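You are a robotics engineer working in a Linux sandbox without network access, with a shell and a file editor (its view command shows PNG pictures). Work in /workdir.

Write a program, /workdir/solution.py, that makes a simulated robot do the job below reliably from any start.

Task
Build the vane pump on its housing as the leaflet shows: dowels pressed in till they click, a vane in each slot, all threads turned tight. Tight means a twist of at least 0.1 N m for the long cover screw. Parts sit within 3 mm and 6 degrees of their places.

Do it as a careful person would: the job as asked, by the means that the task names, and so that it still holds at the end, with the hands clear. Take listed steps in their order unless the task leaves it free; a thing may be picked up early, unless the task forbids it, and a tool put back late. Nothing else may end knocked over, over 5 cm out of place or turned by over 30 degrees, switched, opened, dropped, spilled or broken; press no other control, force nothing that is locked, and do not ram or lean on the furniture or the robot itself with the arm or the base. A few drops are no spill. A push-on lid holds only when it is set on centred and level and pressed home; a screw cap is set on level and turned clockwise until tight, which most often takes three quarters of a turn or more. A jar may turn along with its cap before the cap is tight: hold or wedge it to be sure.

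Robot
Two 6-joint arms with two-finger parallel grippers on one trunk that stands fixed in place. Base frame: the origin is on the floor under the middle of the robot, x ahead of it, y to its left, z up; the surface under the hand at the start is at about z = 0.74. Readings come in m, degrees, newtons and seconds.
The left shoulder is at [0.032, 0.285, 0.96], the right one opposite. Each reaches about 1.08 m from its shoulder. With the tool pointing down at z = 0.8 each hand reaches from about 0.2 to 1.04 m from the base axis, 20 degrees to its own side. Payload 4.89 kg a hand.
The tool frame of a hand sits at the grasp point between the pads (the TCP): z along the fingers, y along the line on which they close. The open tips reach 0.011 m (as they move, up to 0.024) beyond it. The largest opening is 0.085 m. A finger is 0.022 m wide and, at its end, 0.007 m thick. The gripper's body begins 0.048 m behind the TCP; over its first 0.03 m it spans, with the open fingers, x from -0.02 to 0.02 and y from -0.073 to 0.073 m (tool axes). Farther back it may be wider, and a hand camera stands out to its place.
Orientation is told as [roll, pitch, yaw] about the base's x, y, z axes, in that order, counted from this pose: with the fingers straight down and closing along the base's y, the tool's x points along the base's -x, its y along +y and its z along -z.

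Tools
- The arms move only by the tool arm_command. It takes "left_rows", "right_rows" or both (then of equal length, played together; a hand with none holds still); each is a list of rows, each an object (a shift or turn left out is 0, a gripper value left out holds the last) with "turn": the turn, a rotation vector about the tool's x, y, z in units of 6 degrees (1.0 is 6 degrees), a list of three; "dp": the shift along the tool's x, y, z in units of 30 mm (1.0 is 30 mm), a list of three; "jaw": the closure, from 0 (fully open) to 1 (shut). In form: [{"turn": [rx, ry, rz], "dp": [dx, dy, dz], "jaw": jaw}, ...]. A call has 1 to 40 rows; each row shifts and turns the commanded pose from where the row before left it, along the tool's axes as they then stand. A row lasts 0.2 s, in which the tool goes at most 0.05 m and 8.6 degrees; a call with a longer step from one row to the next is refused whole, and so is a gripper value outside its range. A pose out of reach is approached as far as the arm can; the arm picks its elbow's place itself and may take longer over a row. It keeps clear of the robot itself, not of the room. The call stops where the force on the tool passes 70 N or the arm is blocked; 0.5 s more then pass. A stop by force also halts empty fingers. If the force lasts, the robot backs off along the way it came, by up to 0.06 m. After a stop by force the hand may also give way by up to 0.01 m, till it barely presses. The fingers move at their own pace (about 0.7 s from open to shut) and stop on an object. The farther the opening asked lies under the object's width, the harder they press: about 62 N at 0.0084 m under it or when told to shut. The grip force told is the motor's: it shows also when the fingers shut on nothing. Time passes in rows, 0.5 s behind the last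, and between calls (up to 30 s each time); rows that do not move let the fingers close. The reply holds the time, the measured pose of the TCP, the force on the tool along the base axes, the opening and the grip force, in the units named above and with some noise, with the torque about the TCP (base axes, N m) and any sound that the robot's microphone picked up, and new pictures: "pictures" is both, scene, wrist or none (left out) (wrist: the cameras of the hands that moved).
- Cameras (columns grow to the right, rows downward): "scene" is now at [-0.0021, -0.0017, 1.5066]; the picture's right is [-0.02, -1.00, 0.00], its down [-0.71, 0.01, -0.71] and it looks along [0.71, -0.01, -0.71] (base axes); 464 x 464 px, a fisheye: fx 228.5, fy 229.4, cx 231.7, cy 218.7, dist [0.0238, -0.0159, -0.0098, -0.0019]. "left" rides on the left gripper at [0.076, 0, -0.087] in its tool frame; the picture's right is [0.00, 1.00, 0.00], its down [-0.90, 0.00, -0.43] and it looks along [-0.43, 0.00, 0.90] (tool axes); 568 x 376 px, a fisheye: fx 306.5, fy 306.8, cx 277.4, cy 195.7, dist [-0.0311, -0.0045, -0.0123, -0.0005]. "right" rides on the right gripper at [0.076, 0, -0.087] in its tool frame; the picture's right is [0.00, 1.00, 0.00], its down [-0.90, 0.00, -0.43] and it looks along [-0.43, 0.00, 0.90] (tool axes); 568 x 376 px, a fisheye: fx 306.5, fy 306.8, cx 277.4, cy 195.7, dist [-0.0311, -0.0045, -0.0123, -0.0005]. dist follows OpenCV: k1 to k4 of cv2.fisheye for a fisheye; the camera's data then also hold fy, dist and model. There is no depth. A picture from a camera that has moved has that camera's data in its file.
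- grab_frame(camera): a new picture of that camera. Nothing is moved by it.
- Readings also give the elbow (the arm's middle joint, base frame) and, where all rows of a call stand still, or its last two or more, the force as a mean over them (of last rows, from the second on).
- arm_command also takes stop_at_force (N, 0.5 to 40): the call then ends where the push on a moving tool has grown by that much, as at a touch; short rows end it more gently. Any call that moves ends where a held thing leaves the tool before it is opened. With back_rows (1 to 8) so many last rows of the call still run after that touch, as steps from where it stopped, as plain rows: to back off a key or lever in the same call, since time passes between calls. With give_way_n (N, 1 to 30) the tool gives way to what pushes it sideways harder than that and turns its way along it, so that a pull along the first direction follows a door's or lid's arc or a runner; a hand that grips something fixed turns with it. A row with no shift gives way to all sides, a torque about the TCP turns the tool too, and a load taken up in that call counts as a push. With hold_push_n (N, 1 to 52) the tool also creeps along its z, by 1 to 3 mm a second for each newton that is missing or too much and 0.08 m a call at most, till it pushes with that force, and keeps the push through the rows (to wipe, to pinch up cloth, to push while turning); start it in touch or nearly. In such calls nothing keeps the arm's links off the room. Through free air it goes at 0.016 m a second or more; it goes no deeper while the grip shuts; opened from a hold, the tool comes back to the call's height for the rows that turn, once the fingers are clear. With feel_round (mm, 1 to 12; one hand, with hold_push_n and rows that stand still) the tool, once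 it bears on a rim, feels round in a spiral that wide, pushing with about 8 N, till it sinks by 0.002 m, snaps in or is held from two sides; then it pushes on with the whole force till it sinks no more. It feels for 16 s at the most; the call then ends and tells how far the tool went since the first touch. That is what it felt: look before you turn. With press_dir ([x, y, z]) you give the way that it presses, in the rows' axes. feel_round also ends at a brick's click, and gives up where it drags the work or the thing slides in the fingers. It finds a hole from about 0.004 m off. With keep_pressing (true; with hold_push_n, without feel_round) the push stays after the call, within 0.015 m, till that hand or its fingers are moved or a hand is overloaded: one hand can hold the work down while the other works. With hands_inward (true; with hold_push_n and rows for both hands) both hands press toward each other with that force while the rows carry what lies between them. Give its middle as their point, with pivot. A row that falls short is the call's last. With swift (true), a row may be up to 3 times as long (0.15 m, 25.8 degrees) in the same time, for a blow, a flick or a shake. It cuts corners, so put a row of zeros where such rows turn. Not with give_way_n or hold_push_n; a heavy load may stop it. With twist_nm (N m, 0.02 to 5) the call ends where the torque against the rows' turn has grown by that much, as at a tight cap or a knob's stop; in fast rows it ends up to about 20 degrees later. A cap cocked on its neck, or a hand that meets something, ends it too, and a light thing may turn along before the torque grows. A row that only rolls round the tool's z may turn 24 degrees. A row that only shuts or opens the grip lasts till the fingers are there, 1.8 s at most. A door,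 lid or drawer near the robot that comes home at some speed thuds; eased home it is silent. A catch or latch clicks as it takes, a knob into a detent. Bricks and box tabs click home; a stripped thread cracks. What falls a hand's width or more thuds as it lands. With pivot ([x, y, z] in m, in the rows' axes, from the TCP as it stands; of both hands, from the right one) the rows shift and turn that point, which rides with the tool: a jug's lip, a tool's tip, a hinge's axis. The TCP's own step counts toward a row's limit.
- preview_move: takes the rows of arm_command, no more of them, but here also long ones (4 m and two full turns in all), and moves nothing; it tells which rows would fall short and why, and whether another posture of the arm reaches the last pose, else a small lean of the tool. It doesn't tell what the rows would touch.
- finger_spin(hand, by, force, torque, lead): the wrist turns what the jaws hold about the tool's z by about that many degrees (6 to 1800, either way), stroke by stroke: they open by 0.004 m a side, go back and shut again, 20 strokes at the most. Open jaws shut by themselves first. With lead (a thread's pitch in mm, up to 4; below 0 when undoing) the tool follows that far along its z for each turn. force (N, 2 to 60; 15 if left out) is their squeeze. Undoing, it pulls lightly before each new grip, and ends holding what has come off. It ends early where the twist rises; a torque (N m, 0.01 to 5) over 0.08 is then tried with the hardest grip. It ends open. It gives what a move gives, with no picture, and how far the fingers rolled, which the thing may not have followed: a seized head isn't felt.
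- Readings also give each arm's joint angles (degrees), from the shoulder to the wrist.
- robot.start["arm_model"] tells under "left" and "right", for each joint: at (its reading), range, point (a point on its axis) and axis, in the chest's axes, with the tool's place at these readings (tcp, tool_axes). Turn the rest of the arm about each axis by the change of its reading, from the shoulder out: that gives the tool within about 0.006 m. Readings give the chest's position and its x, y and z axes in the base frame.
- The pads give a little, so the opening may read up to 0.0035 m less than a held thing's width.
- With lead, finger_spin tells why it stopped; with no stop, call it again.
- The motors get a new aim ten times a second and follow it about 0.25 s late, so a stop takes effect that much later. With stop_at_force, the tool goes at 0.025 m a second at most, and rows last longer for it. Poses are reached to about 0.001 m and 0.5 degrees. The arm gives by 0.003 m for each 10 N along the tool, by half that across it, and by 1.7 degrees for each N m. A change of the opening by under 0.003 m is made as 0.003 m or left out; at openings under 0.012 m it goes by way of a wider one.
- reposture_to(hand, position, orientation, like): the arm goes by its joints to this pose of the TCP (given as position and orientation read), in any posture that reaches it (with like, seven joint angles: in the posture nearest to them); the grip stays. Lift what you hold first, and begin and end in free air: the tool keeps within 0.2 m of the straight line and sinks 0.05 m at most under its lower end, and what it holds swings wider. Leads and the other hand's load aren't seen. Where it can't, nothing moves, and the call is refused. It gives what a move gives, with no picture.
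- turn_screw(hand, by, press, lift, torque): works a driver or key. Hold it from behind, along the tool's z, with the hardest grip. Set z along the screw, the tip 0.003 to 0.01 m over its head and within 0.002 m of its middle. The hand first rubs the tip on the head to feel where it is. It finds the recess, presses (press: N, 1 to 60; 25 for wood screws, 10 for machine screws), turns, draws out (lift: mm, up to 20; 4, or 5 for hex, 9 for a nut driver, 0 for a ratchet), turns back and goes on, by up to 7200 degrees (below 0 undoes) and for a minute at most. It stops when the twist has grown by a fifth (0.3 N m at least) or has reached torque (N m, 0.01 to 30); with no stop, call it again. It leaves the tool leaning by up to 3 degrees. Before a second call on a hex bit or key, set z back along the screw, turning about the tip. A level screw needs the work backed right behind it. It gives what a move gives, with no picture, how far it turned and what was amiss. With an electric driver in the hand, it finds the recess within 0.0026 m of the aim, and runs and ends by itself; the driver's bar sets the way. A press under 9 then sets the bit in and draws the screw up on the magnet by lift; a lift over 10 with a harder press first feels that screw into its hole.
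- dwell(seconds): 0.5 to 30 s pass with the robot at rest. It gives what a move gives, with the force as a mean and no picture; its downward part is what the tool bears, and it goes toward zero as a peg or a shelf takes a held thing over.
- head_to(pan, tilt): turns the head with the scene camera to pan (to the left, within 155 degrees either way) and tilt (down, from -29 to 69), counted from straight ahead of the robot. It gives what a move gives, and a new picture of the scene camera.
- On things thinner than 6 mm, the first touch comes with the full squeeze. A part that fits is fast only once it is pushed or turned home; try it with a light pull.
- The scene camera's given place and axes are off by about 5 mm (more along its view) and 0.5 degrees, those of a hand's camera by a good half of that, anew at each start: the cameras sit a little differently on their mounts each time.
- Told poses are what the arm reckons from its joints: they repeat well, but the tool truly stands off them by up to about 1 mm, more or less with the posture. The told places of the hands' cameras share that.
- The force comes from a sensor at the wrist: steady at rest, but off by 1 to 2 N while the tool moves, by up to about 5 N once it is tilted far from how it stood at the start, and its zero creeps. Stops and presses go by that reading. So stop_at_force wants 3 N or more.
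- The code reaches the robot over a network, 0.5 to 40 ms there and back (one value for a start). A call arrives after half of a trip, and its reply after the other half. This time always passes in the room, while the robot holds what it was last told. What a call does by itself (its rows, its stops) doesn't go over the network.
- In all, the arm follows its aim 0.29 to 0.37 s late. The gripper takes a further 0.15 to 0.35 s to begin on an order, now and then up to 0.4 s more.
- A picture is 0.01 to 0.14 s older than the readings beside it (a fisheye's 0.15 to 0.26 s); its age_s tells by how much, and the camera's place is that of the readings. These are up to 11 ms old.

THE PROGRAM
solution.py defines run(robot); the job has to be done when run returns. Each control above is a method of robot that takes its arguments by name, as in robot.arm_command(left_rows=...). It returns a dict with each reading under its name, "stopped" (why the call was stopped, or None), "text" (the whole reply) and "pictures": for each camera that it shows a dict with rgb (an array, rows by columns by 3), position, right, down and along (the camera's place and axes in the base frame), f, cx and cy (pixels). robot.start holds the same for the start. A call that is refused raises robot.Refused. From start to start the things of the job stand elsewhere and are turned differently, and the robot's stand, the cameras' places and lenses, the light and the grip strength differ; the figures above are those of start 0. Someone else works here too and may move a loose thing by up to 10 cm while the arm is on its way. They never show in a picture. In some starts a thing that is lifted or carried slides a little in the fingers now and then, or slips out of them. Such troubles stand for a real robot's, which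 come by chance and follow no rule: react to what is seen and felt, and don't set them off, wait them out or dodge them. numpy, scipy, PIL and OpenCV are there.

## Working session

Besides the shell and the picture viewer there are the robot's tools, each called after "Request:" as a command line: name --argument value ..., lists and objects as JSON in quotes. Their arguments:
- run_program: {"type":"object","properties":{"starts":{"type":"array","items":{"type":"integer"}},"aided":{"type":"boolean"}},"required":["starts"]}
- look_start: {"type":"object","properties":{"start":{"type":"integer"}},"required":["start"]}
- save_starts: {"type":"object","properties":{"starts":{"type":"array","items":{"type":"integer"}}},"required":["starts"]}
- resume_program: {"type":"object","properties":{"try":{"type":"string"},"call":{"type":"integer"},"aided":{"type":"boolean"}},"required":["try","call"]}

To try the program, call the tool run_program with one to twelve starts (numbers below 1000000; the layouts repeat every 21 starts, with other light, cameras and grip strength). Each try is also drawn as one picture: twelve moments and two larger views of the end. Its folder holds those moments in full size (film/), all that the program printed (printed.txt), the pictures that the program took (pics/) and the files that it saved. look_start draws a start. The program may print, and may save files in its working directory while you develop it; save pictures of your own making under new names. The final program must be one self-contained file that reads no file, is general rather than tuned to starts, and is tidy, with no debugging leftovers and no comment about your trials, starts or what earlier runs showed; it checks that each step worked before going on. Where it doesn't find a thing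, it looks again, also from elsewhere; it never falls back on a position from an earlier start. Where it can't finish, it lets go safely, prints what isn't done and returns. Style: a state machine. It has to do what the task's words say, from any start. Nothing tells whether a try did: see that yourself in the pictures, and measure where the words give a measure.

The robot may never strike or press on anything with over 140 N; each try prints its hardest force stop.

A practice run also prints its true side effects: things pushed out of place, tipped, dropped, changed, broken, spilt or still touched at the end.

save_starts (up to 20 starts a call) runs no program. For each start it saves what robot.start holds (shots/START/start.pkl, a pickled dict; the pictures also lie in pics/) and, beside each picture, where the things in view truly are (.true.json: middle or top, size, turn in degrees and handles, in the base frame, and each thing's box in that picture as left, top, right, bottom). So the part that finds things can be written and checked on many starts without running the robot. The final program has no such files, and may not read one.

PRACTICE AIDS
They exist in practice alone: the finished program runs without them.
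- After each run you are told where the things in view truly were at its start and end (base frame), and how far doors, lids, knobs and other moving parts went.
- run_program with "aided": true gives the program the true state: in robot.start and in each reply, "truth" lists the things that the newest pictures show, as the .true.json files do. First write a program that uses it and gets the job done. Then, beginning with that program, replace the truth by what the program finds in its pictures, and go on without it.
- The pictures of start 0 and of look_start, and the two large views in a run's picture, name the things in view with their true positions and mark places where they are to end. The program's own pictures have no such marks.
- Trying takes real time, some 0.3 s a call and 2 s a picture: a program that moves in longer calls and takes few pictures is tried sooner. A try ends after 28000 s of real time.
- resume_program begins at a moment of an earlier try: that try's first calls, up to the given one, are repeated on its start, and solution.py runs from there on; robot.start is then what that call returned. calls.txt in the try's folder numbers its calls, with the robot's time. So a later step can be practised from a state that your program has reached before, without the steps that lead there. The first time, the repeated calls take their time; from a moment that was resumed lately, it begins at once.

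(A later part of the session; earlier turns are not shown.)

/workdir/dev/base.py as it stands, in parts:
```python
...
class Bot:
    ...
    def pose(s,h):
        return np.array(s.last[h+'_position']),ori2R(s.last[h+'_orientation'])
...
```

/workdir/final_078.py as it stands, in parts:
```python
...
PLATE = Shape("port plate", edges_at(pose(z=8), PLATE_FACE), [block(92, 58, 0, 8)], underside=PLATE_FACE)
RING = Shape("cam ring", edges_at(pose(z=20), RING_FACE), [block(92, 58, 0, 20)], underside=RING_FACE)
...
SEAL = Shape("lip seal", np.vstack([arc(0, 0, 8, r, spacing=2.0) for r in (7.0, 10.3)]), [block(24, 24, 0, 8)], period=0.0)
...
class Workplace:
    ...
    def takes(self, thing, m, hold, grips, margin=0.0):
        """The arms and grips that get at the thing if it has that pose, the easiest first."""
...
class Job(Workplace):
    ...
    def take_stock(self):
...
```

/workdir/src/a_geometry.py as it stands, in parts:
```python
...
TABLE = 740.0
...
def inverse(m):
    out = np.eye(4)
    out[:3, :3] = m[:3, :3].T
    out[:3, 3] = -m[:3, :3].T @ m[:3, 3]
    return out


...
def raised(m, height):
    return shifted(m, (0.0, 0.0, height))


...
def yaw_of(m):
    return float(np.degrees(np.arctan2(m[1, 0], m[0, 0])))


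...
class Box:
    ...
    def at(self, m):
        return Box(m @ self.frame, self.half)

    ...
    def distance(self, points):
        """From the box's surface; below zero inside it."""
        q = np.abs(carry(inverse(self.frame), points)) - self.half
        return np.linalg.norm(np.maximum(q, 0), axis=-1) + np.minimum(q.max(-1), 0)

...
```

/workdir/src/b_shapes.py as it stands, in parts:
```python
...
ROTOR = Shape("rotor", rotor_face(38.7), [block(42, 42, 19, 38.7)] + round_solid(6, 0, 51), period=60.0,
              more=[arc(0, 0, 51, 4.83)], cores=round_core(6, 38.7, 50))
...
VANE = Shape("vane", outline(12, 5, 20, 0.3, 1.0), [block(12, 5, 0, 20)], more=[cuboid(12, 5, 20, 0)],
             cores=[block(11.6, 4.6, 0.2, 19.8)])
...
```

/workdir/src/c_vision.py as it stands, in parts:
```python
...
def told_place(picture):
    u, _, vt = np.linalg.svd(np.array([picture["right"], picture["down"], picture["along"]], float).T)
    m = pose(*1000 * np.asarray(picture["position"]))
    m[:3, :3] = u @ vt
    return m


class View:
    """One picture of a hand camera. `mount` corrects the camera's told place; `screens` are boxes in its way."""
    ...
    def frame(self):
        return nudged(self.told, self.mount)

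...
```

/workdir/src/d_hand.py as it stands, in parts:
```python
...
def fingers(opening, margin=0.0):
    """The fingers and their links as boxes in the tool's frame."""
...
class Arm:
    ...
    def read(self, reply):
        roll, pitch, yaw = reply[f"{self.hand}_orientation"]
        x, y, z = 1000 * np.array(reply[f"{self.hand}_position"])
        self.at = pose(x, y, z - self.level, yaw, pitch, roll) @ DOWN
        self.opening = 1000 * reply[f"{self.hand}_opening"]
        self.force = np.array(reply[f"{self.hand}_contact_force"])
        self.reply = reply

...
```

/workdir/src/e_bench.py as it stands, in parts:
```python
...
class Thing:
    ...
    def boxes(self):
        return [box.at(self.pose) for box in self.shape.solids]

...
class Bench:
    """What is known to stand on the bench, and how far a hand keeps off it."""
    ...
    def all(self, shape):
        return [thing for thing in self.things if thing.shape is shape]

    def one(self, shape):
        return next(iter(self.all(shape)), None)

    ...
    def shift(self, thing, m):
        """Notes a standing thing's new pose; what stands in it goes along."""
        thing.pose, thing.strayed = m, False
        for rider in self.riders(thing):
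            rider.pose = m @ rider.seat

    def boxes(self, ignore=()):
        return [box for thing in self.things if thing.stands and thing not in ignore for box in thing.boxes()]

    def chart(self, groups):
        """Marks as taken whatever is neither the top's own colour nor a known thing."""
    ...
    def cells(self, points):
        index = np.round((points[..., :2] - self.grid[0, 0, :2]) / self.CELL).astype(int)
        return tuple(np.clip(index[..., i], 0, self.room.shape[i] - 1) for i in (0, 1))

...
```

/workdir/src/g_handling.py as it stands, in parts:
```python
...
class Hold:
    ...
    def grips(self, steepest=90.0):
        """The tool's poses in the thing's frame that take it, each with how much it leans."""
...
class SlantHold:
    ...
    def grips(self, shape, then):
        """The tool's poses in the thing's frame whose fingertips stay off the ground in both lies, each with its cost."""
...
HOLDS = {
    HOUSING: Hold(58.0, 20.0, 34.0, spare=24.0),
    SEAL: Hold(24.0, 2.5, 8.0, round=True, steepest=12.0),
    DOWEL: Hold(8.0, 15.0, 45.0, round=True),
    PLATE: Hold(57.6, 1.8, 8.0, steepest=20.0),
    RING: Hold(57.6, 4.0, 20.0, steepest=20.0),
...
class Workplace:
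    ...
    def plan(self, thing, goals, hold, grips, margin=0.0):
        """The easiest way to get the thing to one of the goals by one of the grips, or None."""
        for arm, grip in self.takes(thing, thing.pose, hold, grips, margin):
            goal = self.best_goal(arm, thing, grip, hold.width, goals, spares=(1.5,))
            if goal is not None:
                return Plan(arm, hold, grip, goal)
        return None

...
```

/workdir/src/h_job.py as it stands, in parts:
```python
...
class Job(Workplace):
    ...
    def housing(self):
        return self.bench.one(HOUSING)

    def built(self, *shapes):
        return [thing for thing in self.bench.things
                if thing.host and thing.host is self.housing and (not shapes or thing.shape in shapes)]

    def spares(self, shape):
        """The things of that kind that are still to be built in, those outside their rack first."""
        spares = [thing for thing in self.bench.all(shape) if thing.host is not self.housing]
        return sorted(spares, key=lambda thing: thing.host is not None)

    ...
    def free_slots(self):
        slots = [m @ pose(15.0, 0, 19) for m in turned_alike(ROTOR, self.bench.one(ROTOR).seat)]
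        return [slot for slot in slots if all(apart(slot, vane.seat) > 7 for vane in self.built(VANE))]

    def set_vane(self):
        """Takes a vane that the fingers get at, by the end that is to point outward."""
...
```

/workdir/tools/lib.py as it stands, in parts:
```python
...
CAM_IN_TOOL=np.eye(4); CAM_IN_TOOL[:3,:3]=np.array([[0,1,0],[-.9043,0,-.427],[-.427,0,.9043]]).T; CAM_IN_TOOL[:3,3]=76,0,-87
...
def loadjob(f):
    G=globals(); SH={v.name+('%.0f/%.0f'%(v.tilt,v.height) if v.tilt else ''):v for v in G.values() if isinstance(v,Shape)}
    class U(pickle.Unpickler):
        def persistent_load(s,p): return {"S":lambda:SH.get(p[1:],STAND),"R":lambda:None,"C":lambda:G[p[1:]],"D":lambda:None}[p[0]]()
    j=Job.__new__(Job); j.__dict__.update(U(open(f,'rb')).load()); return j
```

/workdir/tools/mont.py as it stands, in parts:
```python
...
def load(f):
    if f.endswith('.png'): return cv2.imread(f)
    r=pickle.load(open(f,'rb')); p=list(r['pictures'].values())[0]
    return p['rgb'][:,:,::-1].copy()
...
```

View /workdir/runs/078_start111/film.png

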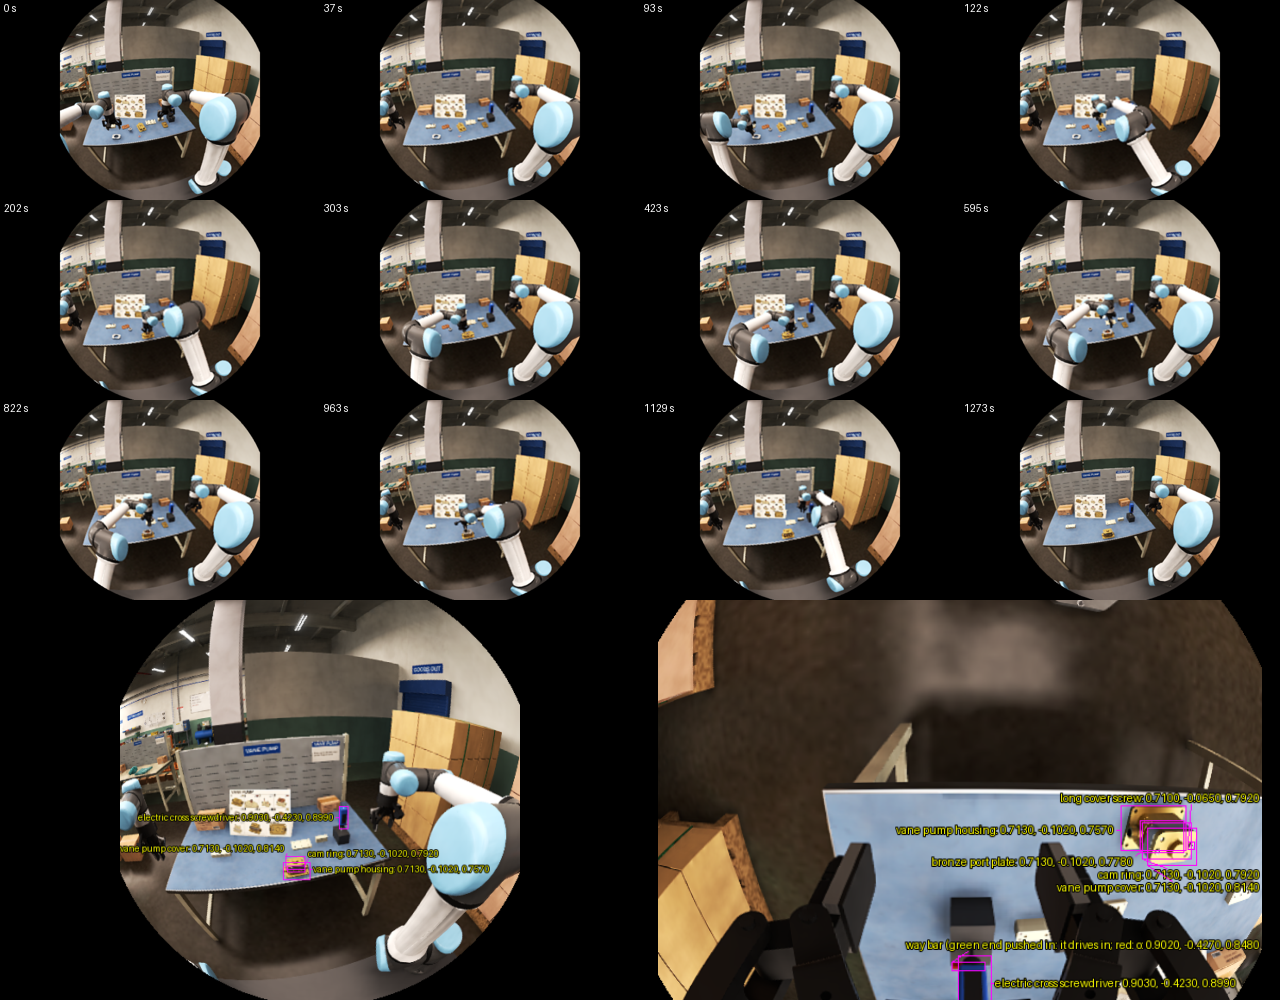

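```bash
cd /workdir && cat > solution.py <<'E'
import numpy as np
def show(tag,r):
    print(tag,{k[6:]:r[k] for k in r if k.startswith('right_') and 'elbow' not in k},r.get('stopped'),[l for l in r['text'].split('\n') if 'heard' in l or 'push' in l or 'gave' in l])
    for t in r.get('truth') or []:
        if t['name'] in('lip seal','vane pump housing'): print('    ',t['name'],t['centre'],t['yaw'],t['tilt'])
def run(robot):
    show('start',robot.start)
    still=[{"dp":[0,0,0],"turn":[0,0,0]}]*8
    show('press',robot.arm_command(right_rows=still,hold_push_n=20,press_dir=[0,0,1],give_way_n=2))
    show('ease',robot.arm_command(right_rows=still,hold_push_n=2,press_dir=[0,0,1],give_way_n=1))
    show('lift',robot.arm_command(right_rows=[{"dp":[0,0,-.667]}]*2+still[:3],pictures='wrist'))
E
python - <<'E'
import cv2,numpy as np
n=['377_right','379_right','381_right','405_left','412_left','430_left','437_left','439_left','445_left']
ims=[]
for i in n:
    im=cv2.imread(f'runs/078_start106/pics/{i}.png'); im=cv2.resize(im,None,fx=.85,fy=.85); cv2.putText(im,str(i),(5,20),0,.6,(0,255,255),2); ims.append(im)
cv2.imwrite('view/a.png',np.vstack([np.hstack(ims[i:i+3]) for i in range(0,9,3)]))
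E
```

```text
(no output)
```

Request:
resume_program --try "078_start111" --call 107 --aided true

```text
start 111: the program ran to its end; ended at 229 s after 3 calls; force stops 0; side effects: none; picture: runs/079_start111/film.png
truly, at the start (base frame, m): vane pump housing middle [0.847, -0.048, 0.757], turned 14.0 degrees; lip seal middle [0.719, -0.013, 0.744], turned -121.0 degrees; bronze port plate middle [0.896, 0.134, 0.744], turned 105.0 degrees; cam ring middle [0.743, 0.234, 0.75], turned -98.0 degrees; slotted rotor middle [0.814, 0.076, 0.765], turned 11.0 degrees; carbon vane middle [0.89, -0.13, 0.754], turned 0.0 degrees; carbon vane middle [0.89, -0.17, 0.754], turned 0.0 degrees; carbon vane middle [0.89, -0.21, 0.754], turned 0.0 degrees; carbon vane middle [0.93, -0.13, 0.754], turned 0.0 degrees; carbon vane middle [0.93, -0.21, 0.754], turned 0.0 degrees; vane pump cover middle [0.822, -0.321, 0.752], turned -178.0 degrees; stepped dowel middle [0.92, 0.308, 0.776], turned -90.0 degrees; stepped dowel middle [0.92, 0.274, 0.776], turned -90.0 degrees; long cover screw middle [0.92, -0.28, 0.768], turned -90.0 degrees; long cover screw middle [0.92, -0.32, 0.768], turned -90.0 degrees; electric cross screwdriver middle [0.9, -0.421, 0.899], turned 0.0 degrees
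truly, at the end (base frame, m): vane pump housing middle [0.713, -0.101, 0.757], turned 90.0 degrees; lip seal middle [0.713, -0.101, 0.77], turned -165.0 degrees; bronze port plate middle [0.896, 0.134, 0.744], turned 105.0 degrees; cam ring middle [0.743, 0.234, 0.75], turned -98.0 degrees; slotted rotor middle [0.814, 0.076, 0.765], turned 11.0 degrees; carbon vane middle [0.89, -0.17, 0.754], turned 0.0 degrees; carbon vane middle [0.89, -0.21, 0.754], turned 0.0 degrees; carbon vane middle [0.93, -0.21, 0.754], turned 0.0 degrees; vane pump cover middle [0.822, -0.321, 0.752], turned -178.0 degrees; stepped dowel middle [0.92, 0.308, 0.776], turned -90.0 degrees; stepped dowel middle [0.92, 0.274, 0.776], turned -90.0 degrees; long cover screw middle [0.92, -0.28, 0.768], turned -90.0 degrees; long cover screw middle [0.92, -0.32, 0.768], turned -90.0 degrees; electric cross screwdriver shaft middle [0.9, -0.42, 0.795], turned to 0.0 degrees (shut 0.0, open 360.0); way bar (green end pushed in: it drives in; red: o middle [0.9, -0.426, 0.848], slid to 0.005 (shut -0.005, open 0.005); electric cross screwdriver middle [0.9, -0.421, 0.899], turned 0.0 degrees
truly, parts that move: electric cross screwdriver shaft turns from 0 (shut) to 360 (open) degrees: 0 at the start, 0 to 0 on the way, 0 at the end; way bar (green end pushed in: it drives in; red: o slides from -5 (shut) to 5 (open) mm: 5 at the start, 5 to 5 on the way, 5 at the end
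start {'position': [0.713, -0.1007, 0.8045], 'orientation': [0.0, 0.2, 15.5], 'contact_force': [-0.8, -0.2, 1.1], 'wrist_torque': [-0.01, 0.0, 0.01], 'opening': 0.0, 'gripper_force': 42.4, 'joint angles': [15.4, 43.4, 0.0, 81.0, 124.2, 90.0, 0.0]} stopped in row 9 (right hand): the force on the tool changed by as much as was asked; the commanded pose now lies on the row's line, as far along as the tool got []
     vane pump housing [0.713, -0.101, 0.757] 90.0 0
     lip seal [0.713, -0.101, 0.776] -165.0 0
press {'position': [0.7127, -0.1007, 0.7985], 'orientation': [0.0, -0.6, 15.5], 'contact_force': [-2.2, -0.4, 19.7], 'mean force': [-2.55, -0.62, 14.41], 'wrist_torque': [0.03, -0.01, 0.02], 'opening': 0.0, 'gripper_force': 42.9, 'joint angles': [15.4, 43.7, 0.0, 82.0, 126.2, 89.9, -0.1]} None []
     vane pump housing [0.713, -0.101, 0.757] 90.0 0
     lip seal [0.713, -0.101, 0.77] -165.0 0
ease {'position': [0.7124, -0.1006, 0.7985], 'orientation': [-0.1, -0.1, 15.5], 'contact_force': [0.0, -0.5, 2.7], 'mean force': [0.9, 0.11, 4.39], 'wrist_torque': [-0.01, -0.01, 0.02], 'opening': 0.0, 'gripper_force': 42.6, 'joint angles': [15.5, 43.7, 0.0, 81.6, 125.5, 90.1, 0.0]} None []
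     vane pump housing [0.713, -0.101, 0.757] 90.0 0
     lip seal [0.713, -0.101, 0.77] -165.0 0
lift {'position': [0.712, -0.1009, 0.8377], 'orientation': [0.0, -0.1, 15.5], 'contact_force': [0.1, -0.1, 0.0], 'mean force': [-0.09, -0.1, 0.15], 'wrist_torque': [0.0, -0.01, 0.0], 'opening': 0.0, 'gripper_force': 42.6, 'joint angles': [15.5, 40.7, 0.0, 80.3, 121.1, 90.0, 0.0]} None []
     vane pump housing [0.713, -0.101, 0.757] 90.0 0
     lip seal [0.713, -0.101, 0.77] -165.0 0
```

View /workdir/view/a.png

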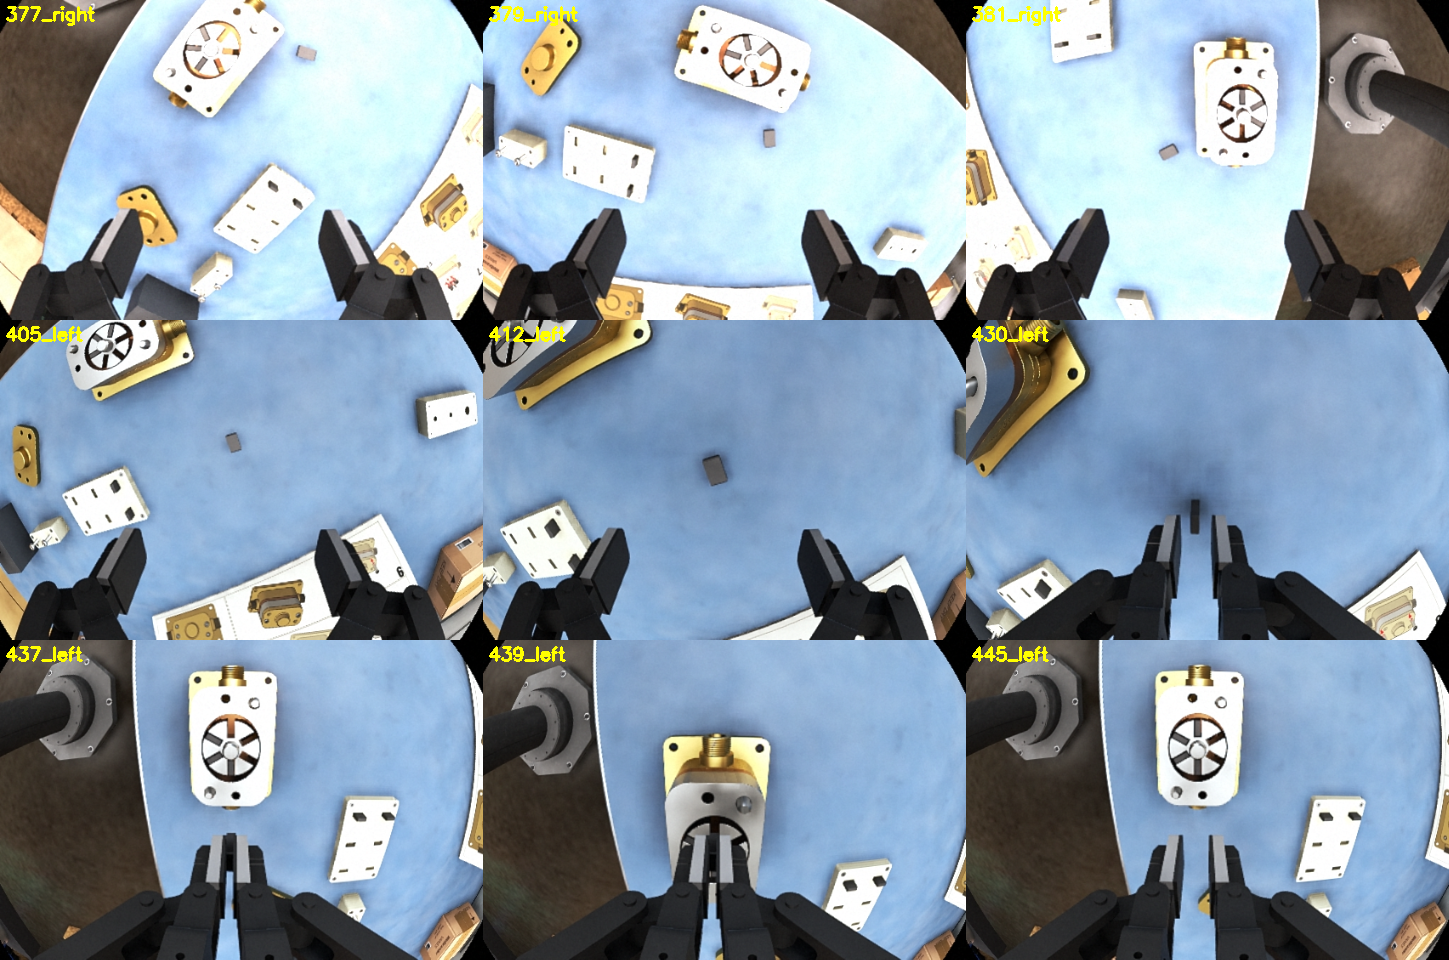

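```bash
cd /workdir && python - <<'E'
s=open('solution.py').read()
s='\n'.join(l for l in s.split('\n') if "'press'" not in l and "'ease'" not in l)
open('solution.py','w').write(s)
E
ls -d runs/*_start{1,22,43,64,85} | tail -4; cat > tools/t83.py <<'E'
exec(open('tools/lib.py').read())
fs=sorted(glob.glob('runs/068_start64/snap_*set_vane.pkl')); j=loadjob(fs[4])
print(fs[4],show(j.housing.pose),[show(v.pose) for v in j.spares(VANE)])
hold=HOLDS[VANE]
for hp in ((701,-49,89),(700,-49,89.5),(702,-50,88.5)):
  j.bench.shift(j.housing,pose(hp[0],hp[1],TABLE,hp[2]))
  for ry in (149,151):
    rotor=j.bench.one(ROTOR); rotor.pose=pose(hp[0],hp[1],rotor.pose[2,3],ry); rotor.seat=inverse(j.housing.pose)@rotor.pose
    for v in j.built(VANE): j.bench.things.remove(v)
    out=[]
    for slot in j.free_slots():
        goal=raised(j.housing.pose@slot,10); ok=''
        for v in j.spares(VANE):
            for _ in range(2):
                p=j.plan(v,[goal],hold,hold.grips(1.0)); ok+=p.arm.hand[0] if p else '-'
                v.pose=v.pose@pose(yaw=180)
        out.append(f'{yaw_of(goal):.0f}:{ok}')
    print(hp,ry,out)
E
OMP_NUM_THREADS=1 timeout 200 python tools/t83.py 2>&1 | tail | cut -c1-260
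python - <<'E'
import json,numpy as np
for n in ('286_right','288_right','309_right','312_right','332_right','334_right','355_right','437_left','439_left'):
    d=json.load(open(f'/workdir/runs/078_start106/pics/{n}.json')); r=d['right']; print(n,d['position'],'tool yaw',round(np.degrees(np.arctan2(r[1],r[0]))-90))
E
```

```text
runs/047_start1
runs/053_start43
runs/068_start64
runs/070_start85
runs/068_start64/snap_0353_set_vane.pkl (690.8 -50.7 740.0 y89.7 l0.0) ['(879.8 -169.7 744.0 y179.8 l0.0)', '(879.7 -209.7 744.0 y179.8 l0.0)']
(701, -49, 89) 149 ['149:rrrr', '-151:r-r-', '-91:rrrr', '-31:rrrr', '29:-r-r', '89:rrrr']
(701, -49, 89) 151 ['151:rrrr', '-149:r-r-', '-89:rrrr', '-29:rrrr', '31:-r-r', '91:rrrr']
(700, -49, 89.5) 149 ['149:rrrr', '-151:r-r-', '-91:rrrr', '-31:rrrr', '29:-r-r', '89:rrrr']
(700, -49, 89.5) 151 ['151:rrrr', '-149:r-r-', '-89:rrrr', '-29:rrrr', '31:-r-r', '91:rrrr']
(702, -50, 88.5) 149 ['149:rrrr', '-151:r-r-', '-91:rrrr', '-31:rrrr', '29:-r-r', '89:rrrr']
(702, -50, 88.5) 151 ['151:rrrr', '-149:r-r-', '-89:rrrr', '-29:rrrr', '31:-r-r', '91:rrrr']
286_right [0.6637, -0.0683, 0.9885] tool yaw 29
288_right [0.6184, -0.0963, 0.9355] tool yaw 30
309_right [0.7412, -0.2107, 0.9304] tool yaw 0
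312_right [0.7484, -0.2102, 0.8758] tool yaw 0
332_right [0.7808, -0.1705, 0.9302] tool yaw 0
334_right [0.7882, -0.1704, 0.8761] tool yaw 0
355_right [0.6992, -0.1545, 0.9184] tool yaw 90
437_left [0.7012, -0.0085, 0.989] tool yaw -90
439_left [0.7005, 0.0445, 0.9358] tool yaw -90
```

Request:
resume_program --try "078_start111" --call 109 --aided true

```text
start 111: the program ran to its end; ended at 227 s after 1 calls; force stops 1, the hardest at 705 N; side effects: none; picture: runs/080_start111/film.png
truly, at the start (base frame, m): vane pump housing middle [0.847, -0.048, 0.757], turned 14.0 degrees; lip seal middle [0.719, -0.013, 0.744], turned -121.0 degrees; bronze port plate middle [0.896, 0.134, 0.744], turned 105.0 degrees; cam ring middle [0.743, 0.234, 0.75], turned -98.0 degrees; slotted rotor middle [0.814, 0.076, 0.765], turned 11.0 degrees; carbon vane middle [0.89, -0.13, 0.754], turned 0.0 degrees; carbon vane middle [0.89, -0.17, 0.754], turned 0.0 degrees; carbon vane middle [0.89, -0.21, 0.754], turned 0.0 degrees; carbon vane middle [0.93, -0.13, 0.754], turned 0.0 degrees; carbon vane middle [0.93, -0.21, 0.754], turned 0.0 degrees; vane pump cover middle [0.822, -0.321, 0.752], turned -178.0 degrees; stepped dowel middle [0.92, 0.308, 0.776], turned -90.0 degrees; stepped dowel middle [0.92, 0.274, 0.776], turned -90.0 degrees; long cover screw middle [0.92, -0.28, 0.768], turned -90.0 degrees; long cover screw middle [0.92, -0.32, 0.768], turned -90.0 degrees; electric cross screwdriver middle [0.9, -0.421, 0.899], turned 0.0 degrees
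truly, at the end (base frame, m): vane pump housing middle [0.713, -0.101, 0.757], turned 90.0 degrees; lip seal middle [0.713, -0.102, 0.77], turned -166.0 degrees; bronze port plate middle [0.896, 0.134, 0.744], turned 105.0 degrees; cam ring middle [0.743, 0.234, 0.75], turned -98.0 degrees; slotted rotor middle [0.814, 0.076, 0.765], turned 11.0 degrees; carbon vane middle [0.89, -0.13, 0.754], turned 0.0 degrees; carbon vane middle [0.89, -0.17, 0.754], turned 0.0 degrees; carbon vane middle [0.89, -0.21, 0.754], turned 0.0 degrees; carbon vane middle [0.93, -0.13, 0.754], turned 0.0 degrees; carbon vane middle [0.93, -0.17, 0.754], turned 0.0 degrees; carbon vane middle [0.93, -0.21, 0.754], turned 0.0 degrees; vane pump cover middle [0.822, -0.321, 0.752], turned -178.0 degrees; stepped dowel middle [0.92, 0.308, 0.776], turned -90.0 degrees; stepped dowel middle [0.92, 0.274, 0.776], turned -90.0 degrees; long cover screw middle [0.92, -0.28, 0.768], turned -90.0 degrees; long cover screw middle [0.92, -0.32, 0.768], turned -90.0 degrees
start {'position': [0.712, -0.1011, 0.7984], 'orientation': [0.0, -0.1, 15.5], 'contact_force': [0.4, -0.4, 1.0], 'mean force': [1.06, -0.12, 4.09], 'wrist_torque': [0.02, -0.01, 0.02], 'opening': 0.0, 'gripper_force': 42.8, 'joint angles': [15.5, 43.7, 0.0, 81.6, 125.4, 90.0, 0.0]} None []
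     vane pump housing [0.713, -0.101, 0.757] 90.0 0
     lip seal [0.713, -0.101, 0.77] -165.0 0
lift {'position': [0.7108, -0.1001, 0.8027], 'orientation': [-0.3, -0.4, 15.4], 'contact_force': [-1.1, 0.9, 1.6], 'wrist_torque': [-0.11, -0.13, -0.01], 'opening': 0.0, 'gripper_force': 42.3, 'joint angles': [15.6, 43.4, 0.0, 81.8, 125.5, 90.3, 0.2]} stopped in row 1 (right hand): the force on the tool passed its limit at 705 N (the readings are from after the stop); the commanded pose is now the measured one []
     vane pump housing [0.713, -0.101, 0.757] 90.0 0
     lip seal [0.713, -0.102, 0.77] -166.0 0
```

```bash
cd /workdir && python - <<'E'
s=open('solution.py').read()
s=s[:s.index("    show('lift'")]+'''    show('slow',robot.arm_command(right_rows=[{"dp":[0,0,-1/30]}]*4))
    show('lift',robot.arm_command(right_rows=[{"dp":[0,0,-.667]}]*2+still[:3]))
'''
s=s.replace("    for t in r.get('truth') or []:","    for t in []:")
open('solution.py','w').write(s)
E
cat > tools/t84.py <<'E'
exec(open('tools/lib.py').read())
import json
def views(ids):
    out=[]
    for n in ids:
        p=json.load(open(f'runs/078_start106/pics/{n}.json')); p['rgb']=cv2.imread(f'runs/078_start106/pics/{n}.png')[:,:,::-1].copy()
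        told=told_place(p); tool=told@inverse(CAM_IN_TOOL)
        out.append(View(p,told,np.zeros(6),[b.at(tool) for b in fingers(85.2,1.5)]))
    return out
j=loadjob(sorted(glob.glob('runs/068_start64/snap_*set_vane.pkl'))[0]); j.bench.shift(j.housing,pose(701,-49,TABLE,89))
G=[views([f'{n}_left' for n in (449,451,453,455,457,459)]),views([f'{n}_right' for n in (462,464,466,468,470,472)])]
j.bench.chart(G)
im=np.dstack([(j.bench.room>0)*200,(j.bench.top>0)*200,(j.bench.top>0)*100]).astype(np.uint8)
for b in j.bench.boxes(): im[b.distance(j.bench.grid+(0,0,b.frame[2,3]-TABLE))<0.5]=(0,0,255)
im=cv2.resize(im,None,fx=3,fy=3,interpolation=cv2.INTER_NEAREST)[::-1,::-1]
row=np.hstack([cv2.resize(cv2.imread(f'runs/078_start106/pics/{n}.png'),(480,318)) for n in ('466_right','453_left')])
cv2.imwrite('view/a.png',np.vstack([im[:,:960],row]))
hold=HOLDS[VANE]; goals=[raised(j.housing.pose@s,10) for s in j.free_slots()]
print([(show(v.pose),bool(j.plan(v,goals,hold,hold.grips(1.0))),float(j.bench.room[j.bench.cells(v.pose[:3,3])])) for v in j.spares(VANE)])
print([(t.shape.name,show(t.pose)) for t in j.bench.things if t.host is None])
E
OMP_NUM_THREADS=1 timeout 200 python tools/t84.py 2>&1 | tail | cut -c1-700; grep -n "TALLEST" src/*.py | head -3
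```

```text
[('(840.4 -129.5 744.0 y178.8 l0.0)', True, 214.9224853515625), ('(839.5 -169.5 744.0 y178.8 l0.0)', True, 174.9224853515625), ('(838.7 -209.5 744.0 y178.8 l0.0)', False, 134.9224853515625), ('(880.4 -130.4 744.0 y178.8 l0.0)', True, 206.7364501953125), ('(879.5 -170.4 744.0 y178.8 l0.0)', False, 170.0), ('(878.7 -210.3 744.0 y178.8 l0.0)', False, 130.0)]
[('housing', '(701.0 -49.0 740.0 y89.0 l0.0)'), ('cover', '(746.0 -271.6 740.0 y145.9 l0.0)'), ('dowel rack', '(869.9 319.9 740.0 y89.9 l0.0)'), ('vane rack', '(859.5 -169.9 740.0 y88.8 l0.0)'), ('screw rack', '(869.8 -300.3 740.0 y87.9 l0.0)'), ("driver's stand", '(849.5 -419.2 740.0 y0.0 l0.0)')]
src/e_bench.py:6:TALLEST = TABLE + 280.0  # anything unknown on the bench is taken to be this high
src/e_bench.py:151:        unknown = np.hypot(self.room[self.cells(centres)], np.maximum(centres[:, 2] - TALLEST, 0))
```

Request:
resume_program --try "078_start111" --call 109 --aided true

```text
start 111: the program ran to its end; ended at 229 s after 2 calls; force stops 1, the hardest at 705 N; side effects: none; picture: runs/081_start111/film.png
truly, at the start (base frame, m): vane pump housing middle [0.847, -0.048, 0.757], turned 14.0 degrees; lip seal middle [0.719, -0.013, 0.744], turned -121.0 degrees; bronze port plate middle [0.896, 0.134, 0.744], turned 105.0 degrees; cam ring middle [0.743, 0.234, 0.75], turned -98.0 degrees; slotted rotor middle [0.814, 0.076, 0.765], turned 11.0 degrees; carbon vane middle [0.89, -0.13, 0.754], turned 0.0 degrees; carbon vane middle [0.89, -0.17, 0.754], turned 0.0 degrees; carbon vane middle [0.89, -0.21, 0.754], turned 0.0 degrees; carbon vane middle [0.93, -0.13, 0.754], turned 0.0 degrees; carbon vane middle [0.93, -0.21, 0.754], turned 0.0 degrees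; vane pump cover middle [0.822, -0.321, 0.752], turned -178.0 degrees; stepped dowel middle [0.92, 0.308, 0.776], turned -90.0 degrees; stepped dowel middle [0.92, 0.274, 0.776], turned -90.0 degrees; long cover screw middle [0.92, -0.28, 0.768], turned -90.0 degrees; long cover screw middle [0.92, -0.32, 0.768], turned -90.0 degrees; electric cross screwdriver middle [0.9, -0.421, 0.899], turned 0.0 degrees
truly, at the end (base frame, m): vane pump housing middle [0.713, -0.101, 0.757], turned 90.0 degrees; lip seal middle [0.713, -0.102, 0.77], turned -166.0 degrees; bronze port plate middle [0.896, 0.134, 0.744], turned 105.0 degrees; cam ring middle [0.743, 0.234, 0.75], turned -98.0 degrees; slotted rotor middle [0.814, 0.076, 0.765], turned 11.0 degrees; carbon vane middle [0.89, -0.13, 0.754], turned 0.0 degrees; carbon vane middle [0.89, -0.17, 0.754], turned 0.0 degrees; carbon vane middle [0.89, -0.21, 0.754], turned 0.0 degrees; carbon vane middle [0.93, -0.13, 0.754], turned 0.0 degrees; carbon vane middle [0.93, -0.17, 0.754], turned 0.0 degrees; carbon vane middle [0.93, -0.21, 0.754], turned 0.0 degrees; vane pump cover middle [0.822, -0.321, 0.752], turned -178.0 degrees; long cover screw middle [0.92, -0.28, 0.768], turned -90.0 degrees; long cover screw middle [0.92, -0.32, 0.768], turned -90.0 degrees; electric cross screwdriver shaft middle [0.9, -0.42, 0.795], turned to 0.0 degrees (shut 0.0, open 360.0); electric cross screwdriver middle [0.9, -0.421, 0.899], turned 0.0 degrees
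truly, parts that move: electric cross screwdriver shaft turns from 0 (shut) to 360 (open) degrees: 0 at the start, 0 to 0 on the way, 0 at the end
start {'position': [0.712, -0.1011, 0.7984], 'orientation': [0.0, -0.1, 15.5], 'contact_force': [0.4, -0.4, 1.0], 'mean force': [1.06, -0.12, 4.09], 'wrist_torque': [0.02, -0.01, 0.02], 'opening': 0.0, 'gripper_force': 42.8, 'joint angles': [15.5, 43.7, 0.0, 81.6, 125.4, 90.0, 0.0]} None []
slow {'position': [0.7108, -0.1001, 0.8027], 'orientation': [-0.3, -0.4, 15.4], 'contact_force': [-1.1, 0.9, 1.6], 'wrist_torque': [-0.11, -0.13, -0.01], 'opening': 0.0, 'gripper_force': 42.3, 'joint angles': [15.6, 43.4, 0.0, 81.8, 125.5, 90.3, 0.2]} stopped in row 1 (right hand): the force on the tool passed its limit at 705 N (the readings are from after the stop); the commanded pose is now the measured one []
lift {'position': [0.7122, -0.1012, 0.8399], 'orientation': [0.0, -0.1, 15.5], 'contact_force': [0.3, 0.0, -0.3], 'mean force': [-0.09, 0.08, -0.1], 'wrist_torque': [-0.02, 0.03, 0.01], 'opening': 0.0, 'gripper_force': 43.1, 'joint angles': [15.4, 40.6, 0.0, 80.3, 120.9, 90.0, -0.1]} None []
```

View /workdir/view/a.png

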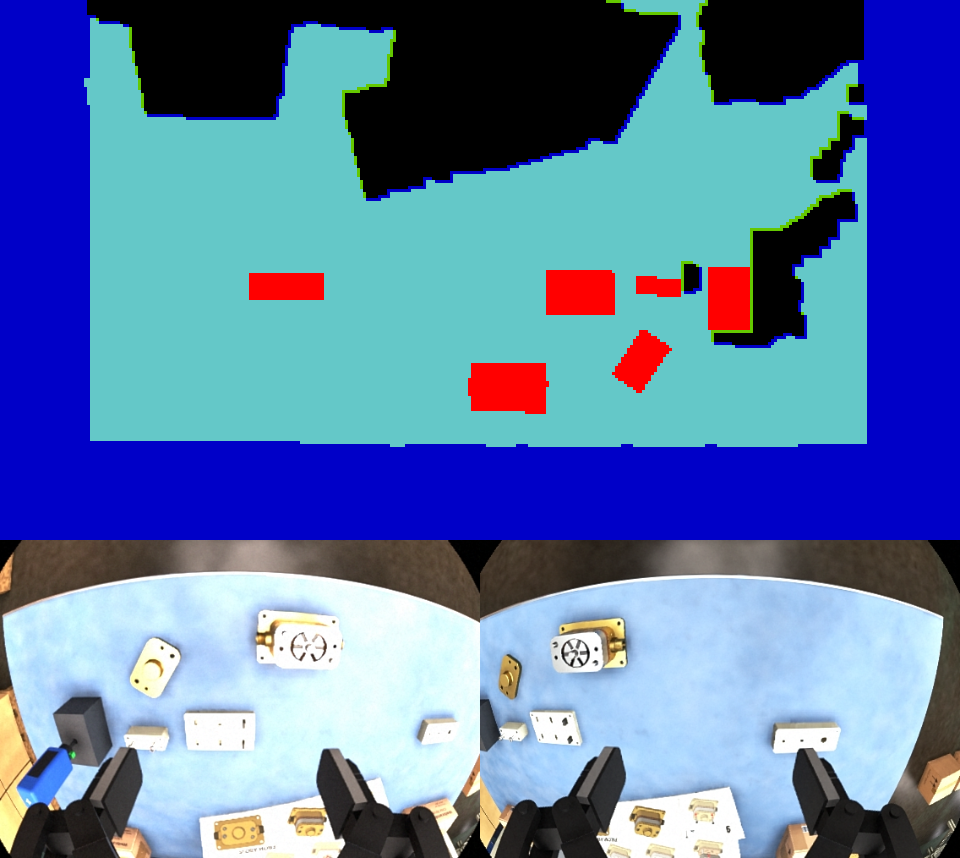

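```bash
cd /workdir && cp final_078.py solution.py && cat > tools/t85.py <<'E'
exec(open('tools/t84.py').read().split('j=loadjob')[0])
G=[views([f'{n:03d}_left' for n in (5,7,9,12,14,16)]),views([f'{n:03d}_right' for n in (20,22,25,27,29,32)])]
trace=print
j=loadjob(sorted(glob.glob('runs/068_start64/snap_*set_vane.pkl'))[0])
j.bench=Bench(); j.overview=G
for a in j.arms: a.calibrated=False
j.take_stock()
for a in j.arms: a.calibrated=True
trace=lambda *a:None
def pic():
    im=np.dstack([(j.bench.room>0)*200,(j.bench.top>0)*200,(j.bench.top>0)*100]).astype(np.uint8)
    for b in j.bench.boxes(): im[b.distance(j.bench.grid+(0,0,b.frame[2,3]-TABLE))<0.5]=(0,0,255)
    return cv2.resize(im,None,fx=3,fy=3,interpolation=cv2.INTER_NEAREST)[::-1,::-1]
hold=HOLDS[VANE]
def test(): print([(show(v.pose)[:14],[sum(1 for _ in j.takes(v,v.pose,hold,list(hold.grips(s)))) for s in (1,12)]) for v in j.bench.all(VANE)])
a=pic(); test()
j.bench.things=[t for t in j.bench.things if t.shape not in (SEAL,PLATE,RING,ROTOR)]; j.bench.shift(j.housing,pose(701,-49,TABLE,89))
j.bench.chart([views([f'{n}_left' for n in (449,451,453,455,457,459)]),views([f'{n}_right' for n in (462,464,466,468,470,472)])]); test()
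cv2.imwrite('view/a.png',np.vstack([a,pic()]))
E
OMP_NUM_THREADS=1 timeout 200 python tools/t85.py 2>&1 | tail -32 | cut -c1-330; sed -n 1,14p src/e_bench.py
```

```text
   housing: 0.54 of [0.54 0.22 0.16]
   lip seal: 0.85 of [0.85 0.27 0.25]
   port plate: 0.82 of [0.82 0.35 0.34]
   cam ring: 0.75 of [0.75 0.38 0.36]
   rotor: 0.67 of [0.67 0.12 0.08]
   cover: 0.46 of [0.65 0.46 0.37]
   dowel rack: 0.82 of [0.82 0.38 0.3 ]
   vane rack: 0.48 of [0.48 0.33 0.27]
   screw rack: 0.33 of [0.33 0.33 0.32]
   driver votes 9.2 at 854 -428 [0.36]
   housing (714.5 50.3 740.0 y23.0 l0.0)
   lip seal (948.0 209.8 740.0 y-0.0 l0.0)
   port plate (783.4 334.5 740.0 y126.4 l0.0)
   cam ring (930.8 46.0 740.0 y94.8 l0.0)
   rotor (821.8 214.1 740.0 y50.2 l0.0)
   cover (743.8 -276.0 740.0 y147.0 l0.0)
   dowel rack (870.4 316.5 740.0 y89.9 l0.0)
   vane rack (855.9 -174.4 740.0 y89.6 l0.0)
   screw rack (853.2 -119.8 740.0 y0.2 l0.0)
   driver's stand (848.8 -424.2 740.0 y0.0 l0.0)
[('(836.2 -134.3 ', [0, 0]), ('(835.9 -174.3 ', [1, 5]), ('(835.6 -214.3 ', [0, 2]), ('(876.2 -134.6 ', [0, 0]), ('(875.9 -174.6 ', [1, 3]), ('(875.6 -214.6 ', [0, 0])]
[('(836.2 -134.3 ', [0, 0]), ('(835.9 -174.3 ', [0, 2]), ('(835.6 -214.3 ', [0, 0]), ('(876.2 -134.6 ', [0, 0]), ('(875.9 -174.6 ', [0, 0]), ('(875.6 -214.6 ', [0, 0])]


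# --------------------------------------------------------------------------------------------------- the bench

BENCH_X, BENCH_Y = (590.0, 1190.0), (-640.0, 640.0)  # where things are searched for
TALLEST = TABLE + 280.0  # anything unknown on the bench is taken to be this high
LOOSE = (HOUSING, SEAL, PLATE, RING, ROTOR, COVER)
RACKS = (DOWEL_RACK, VANE_RACK, SCREW_RACK)
STOCK = {  # what each rack holds, and where
    DOWEL_RACK: (DOWEL, [pose(x, 0, 13) for x in (-46, -12)]),
    VANE_RACK: (VANE, [pose(x, y, 4, 90) for y in (20, -20) for x in (40, 0, -40)]),
    SCREW_RACK: (SCREW, [pose(x, 0, 4) for x in (20, -20)]),
    STAND: (DRIVER, [pose(0, 0, 6)]),
}
```

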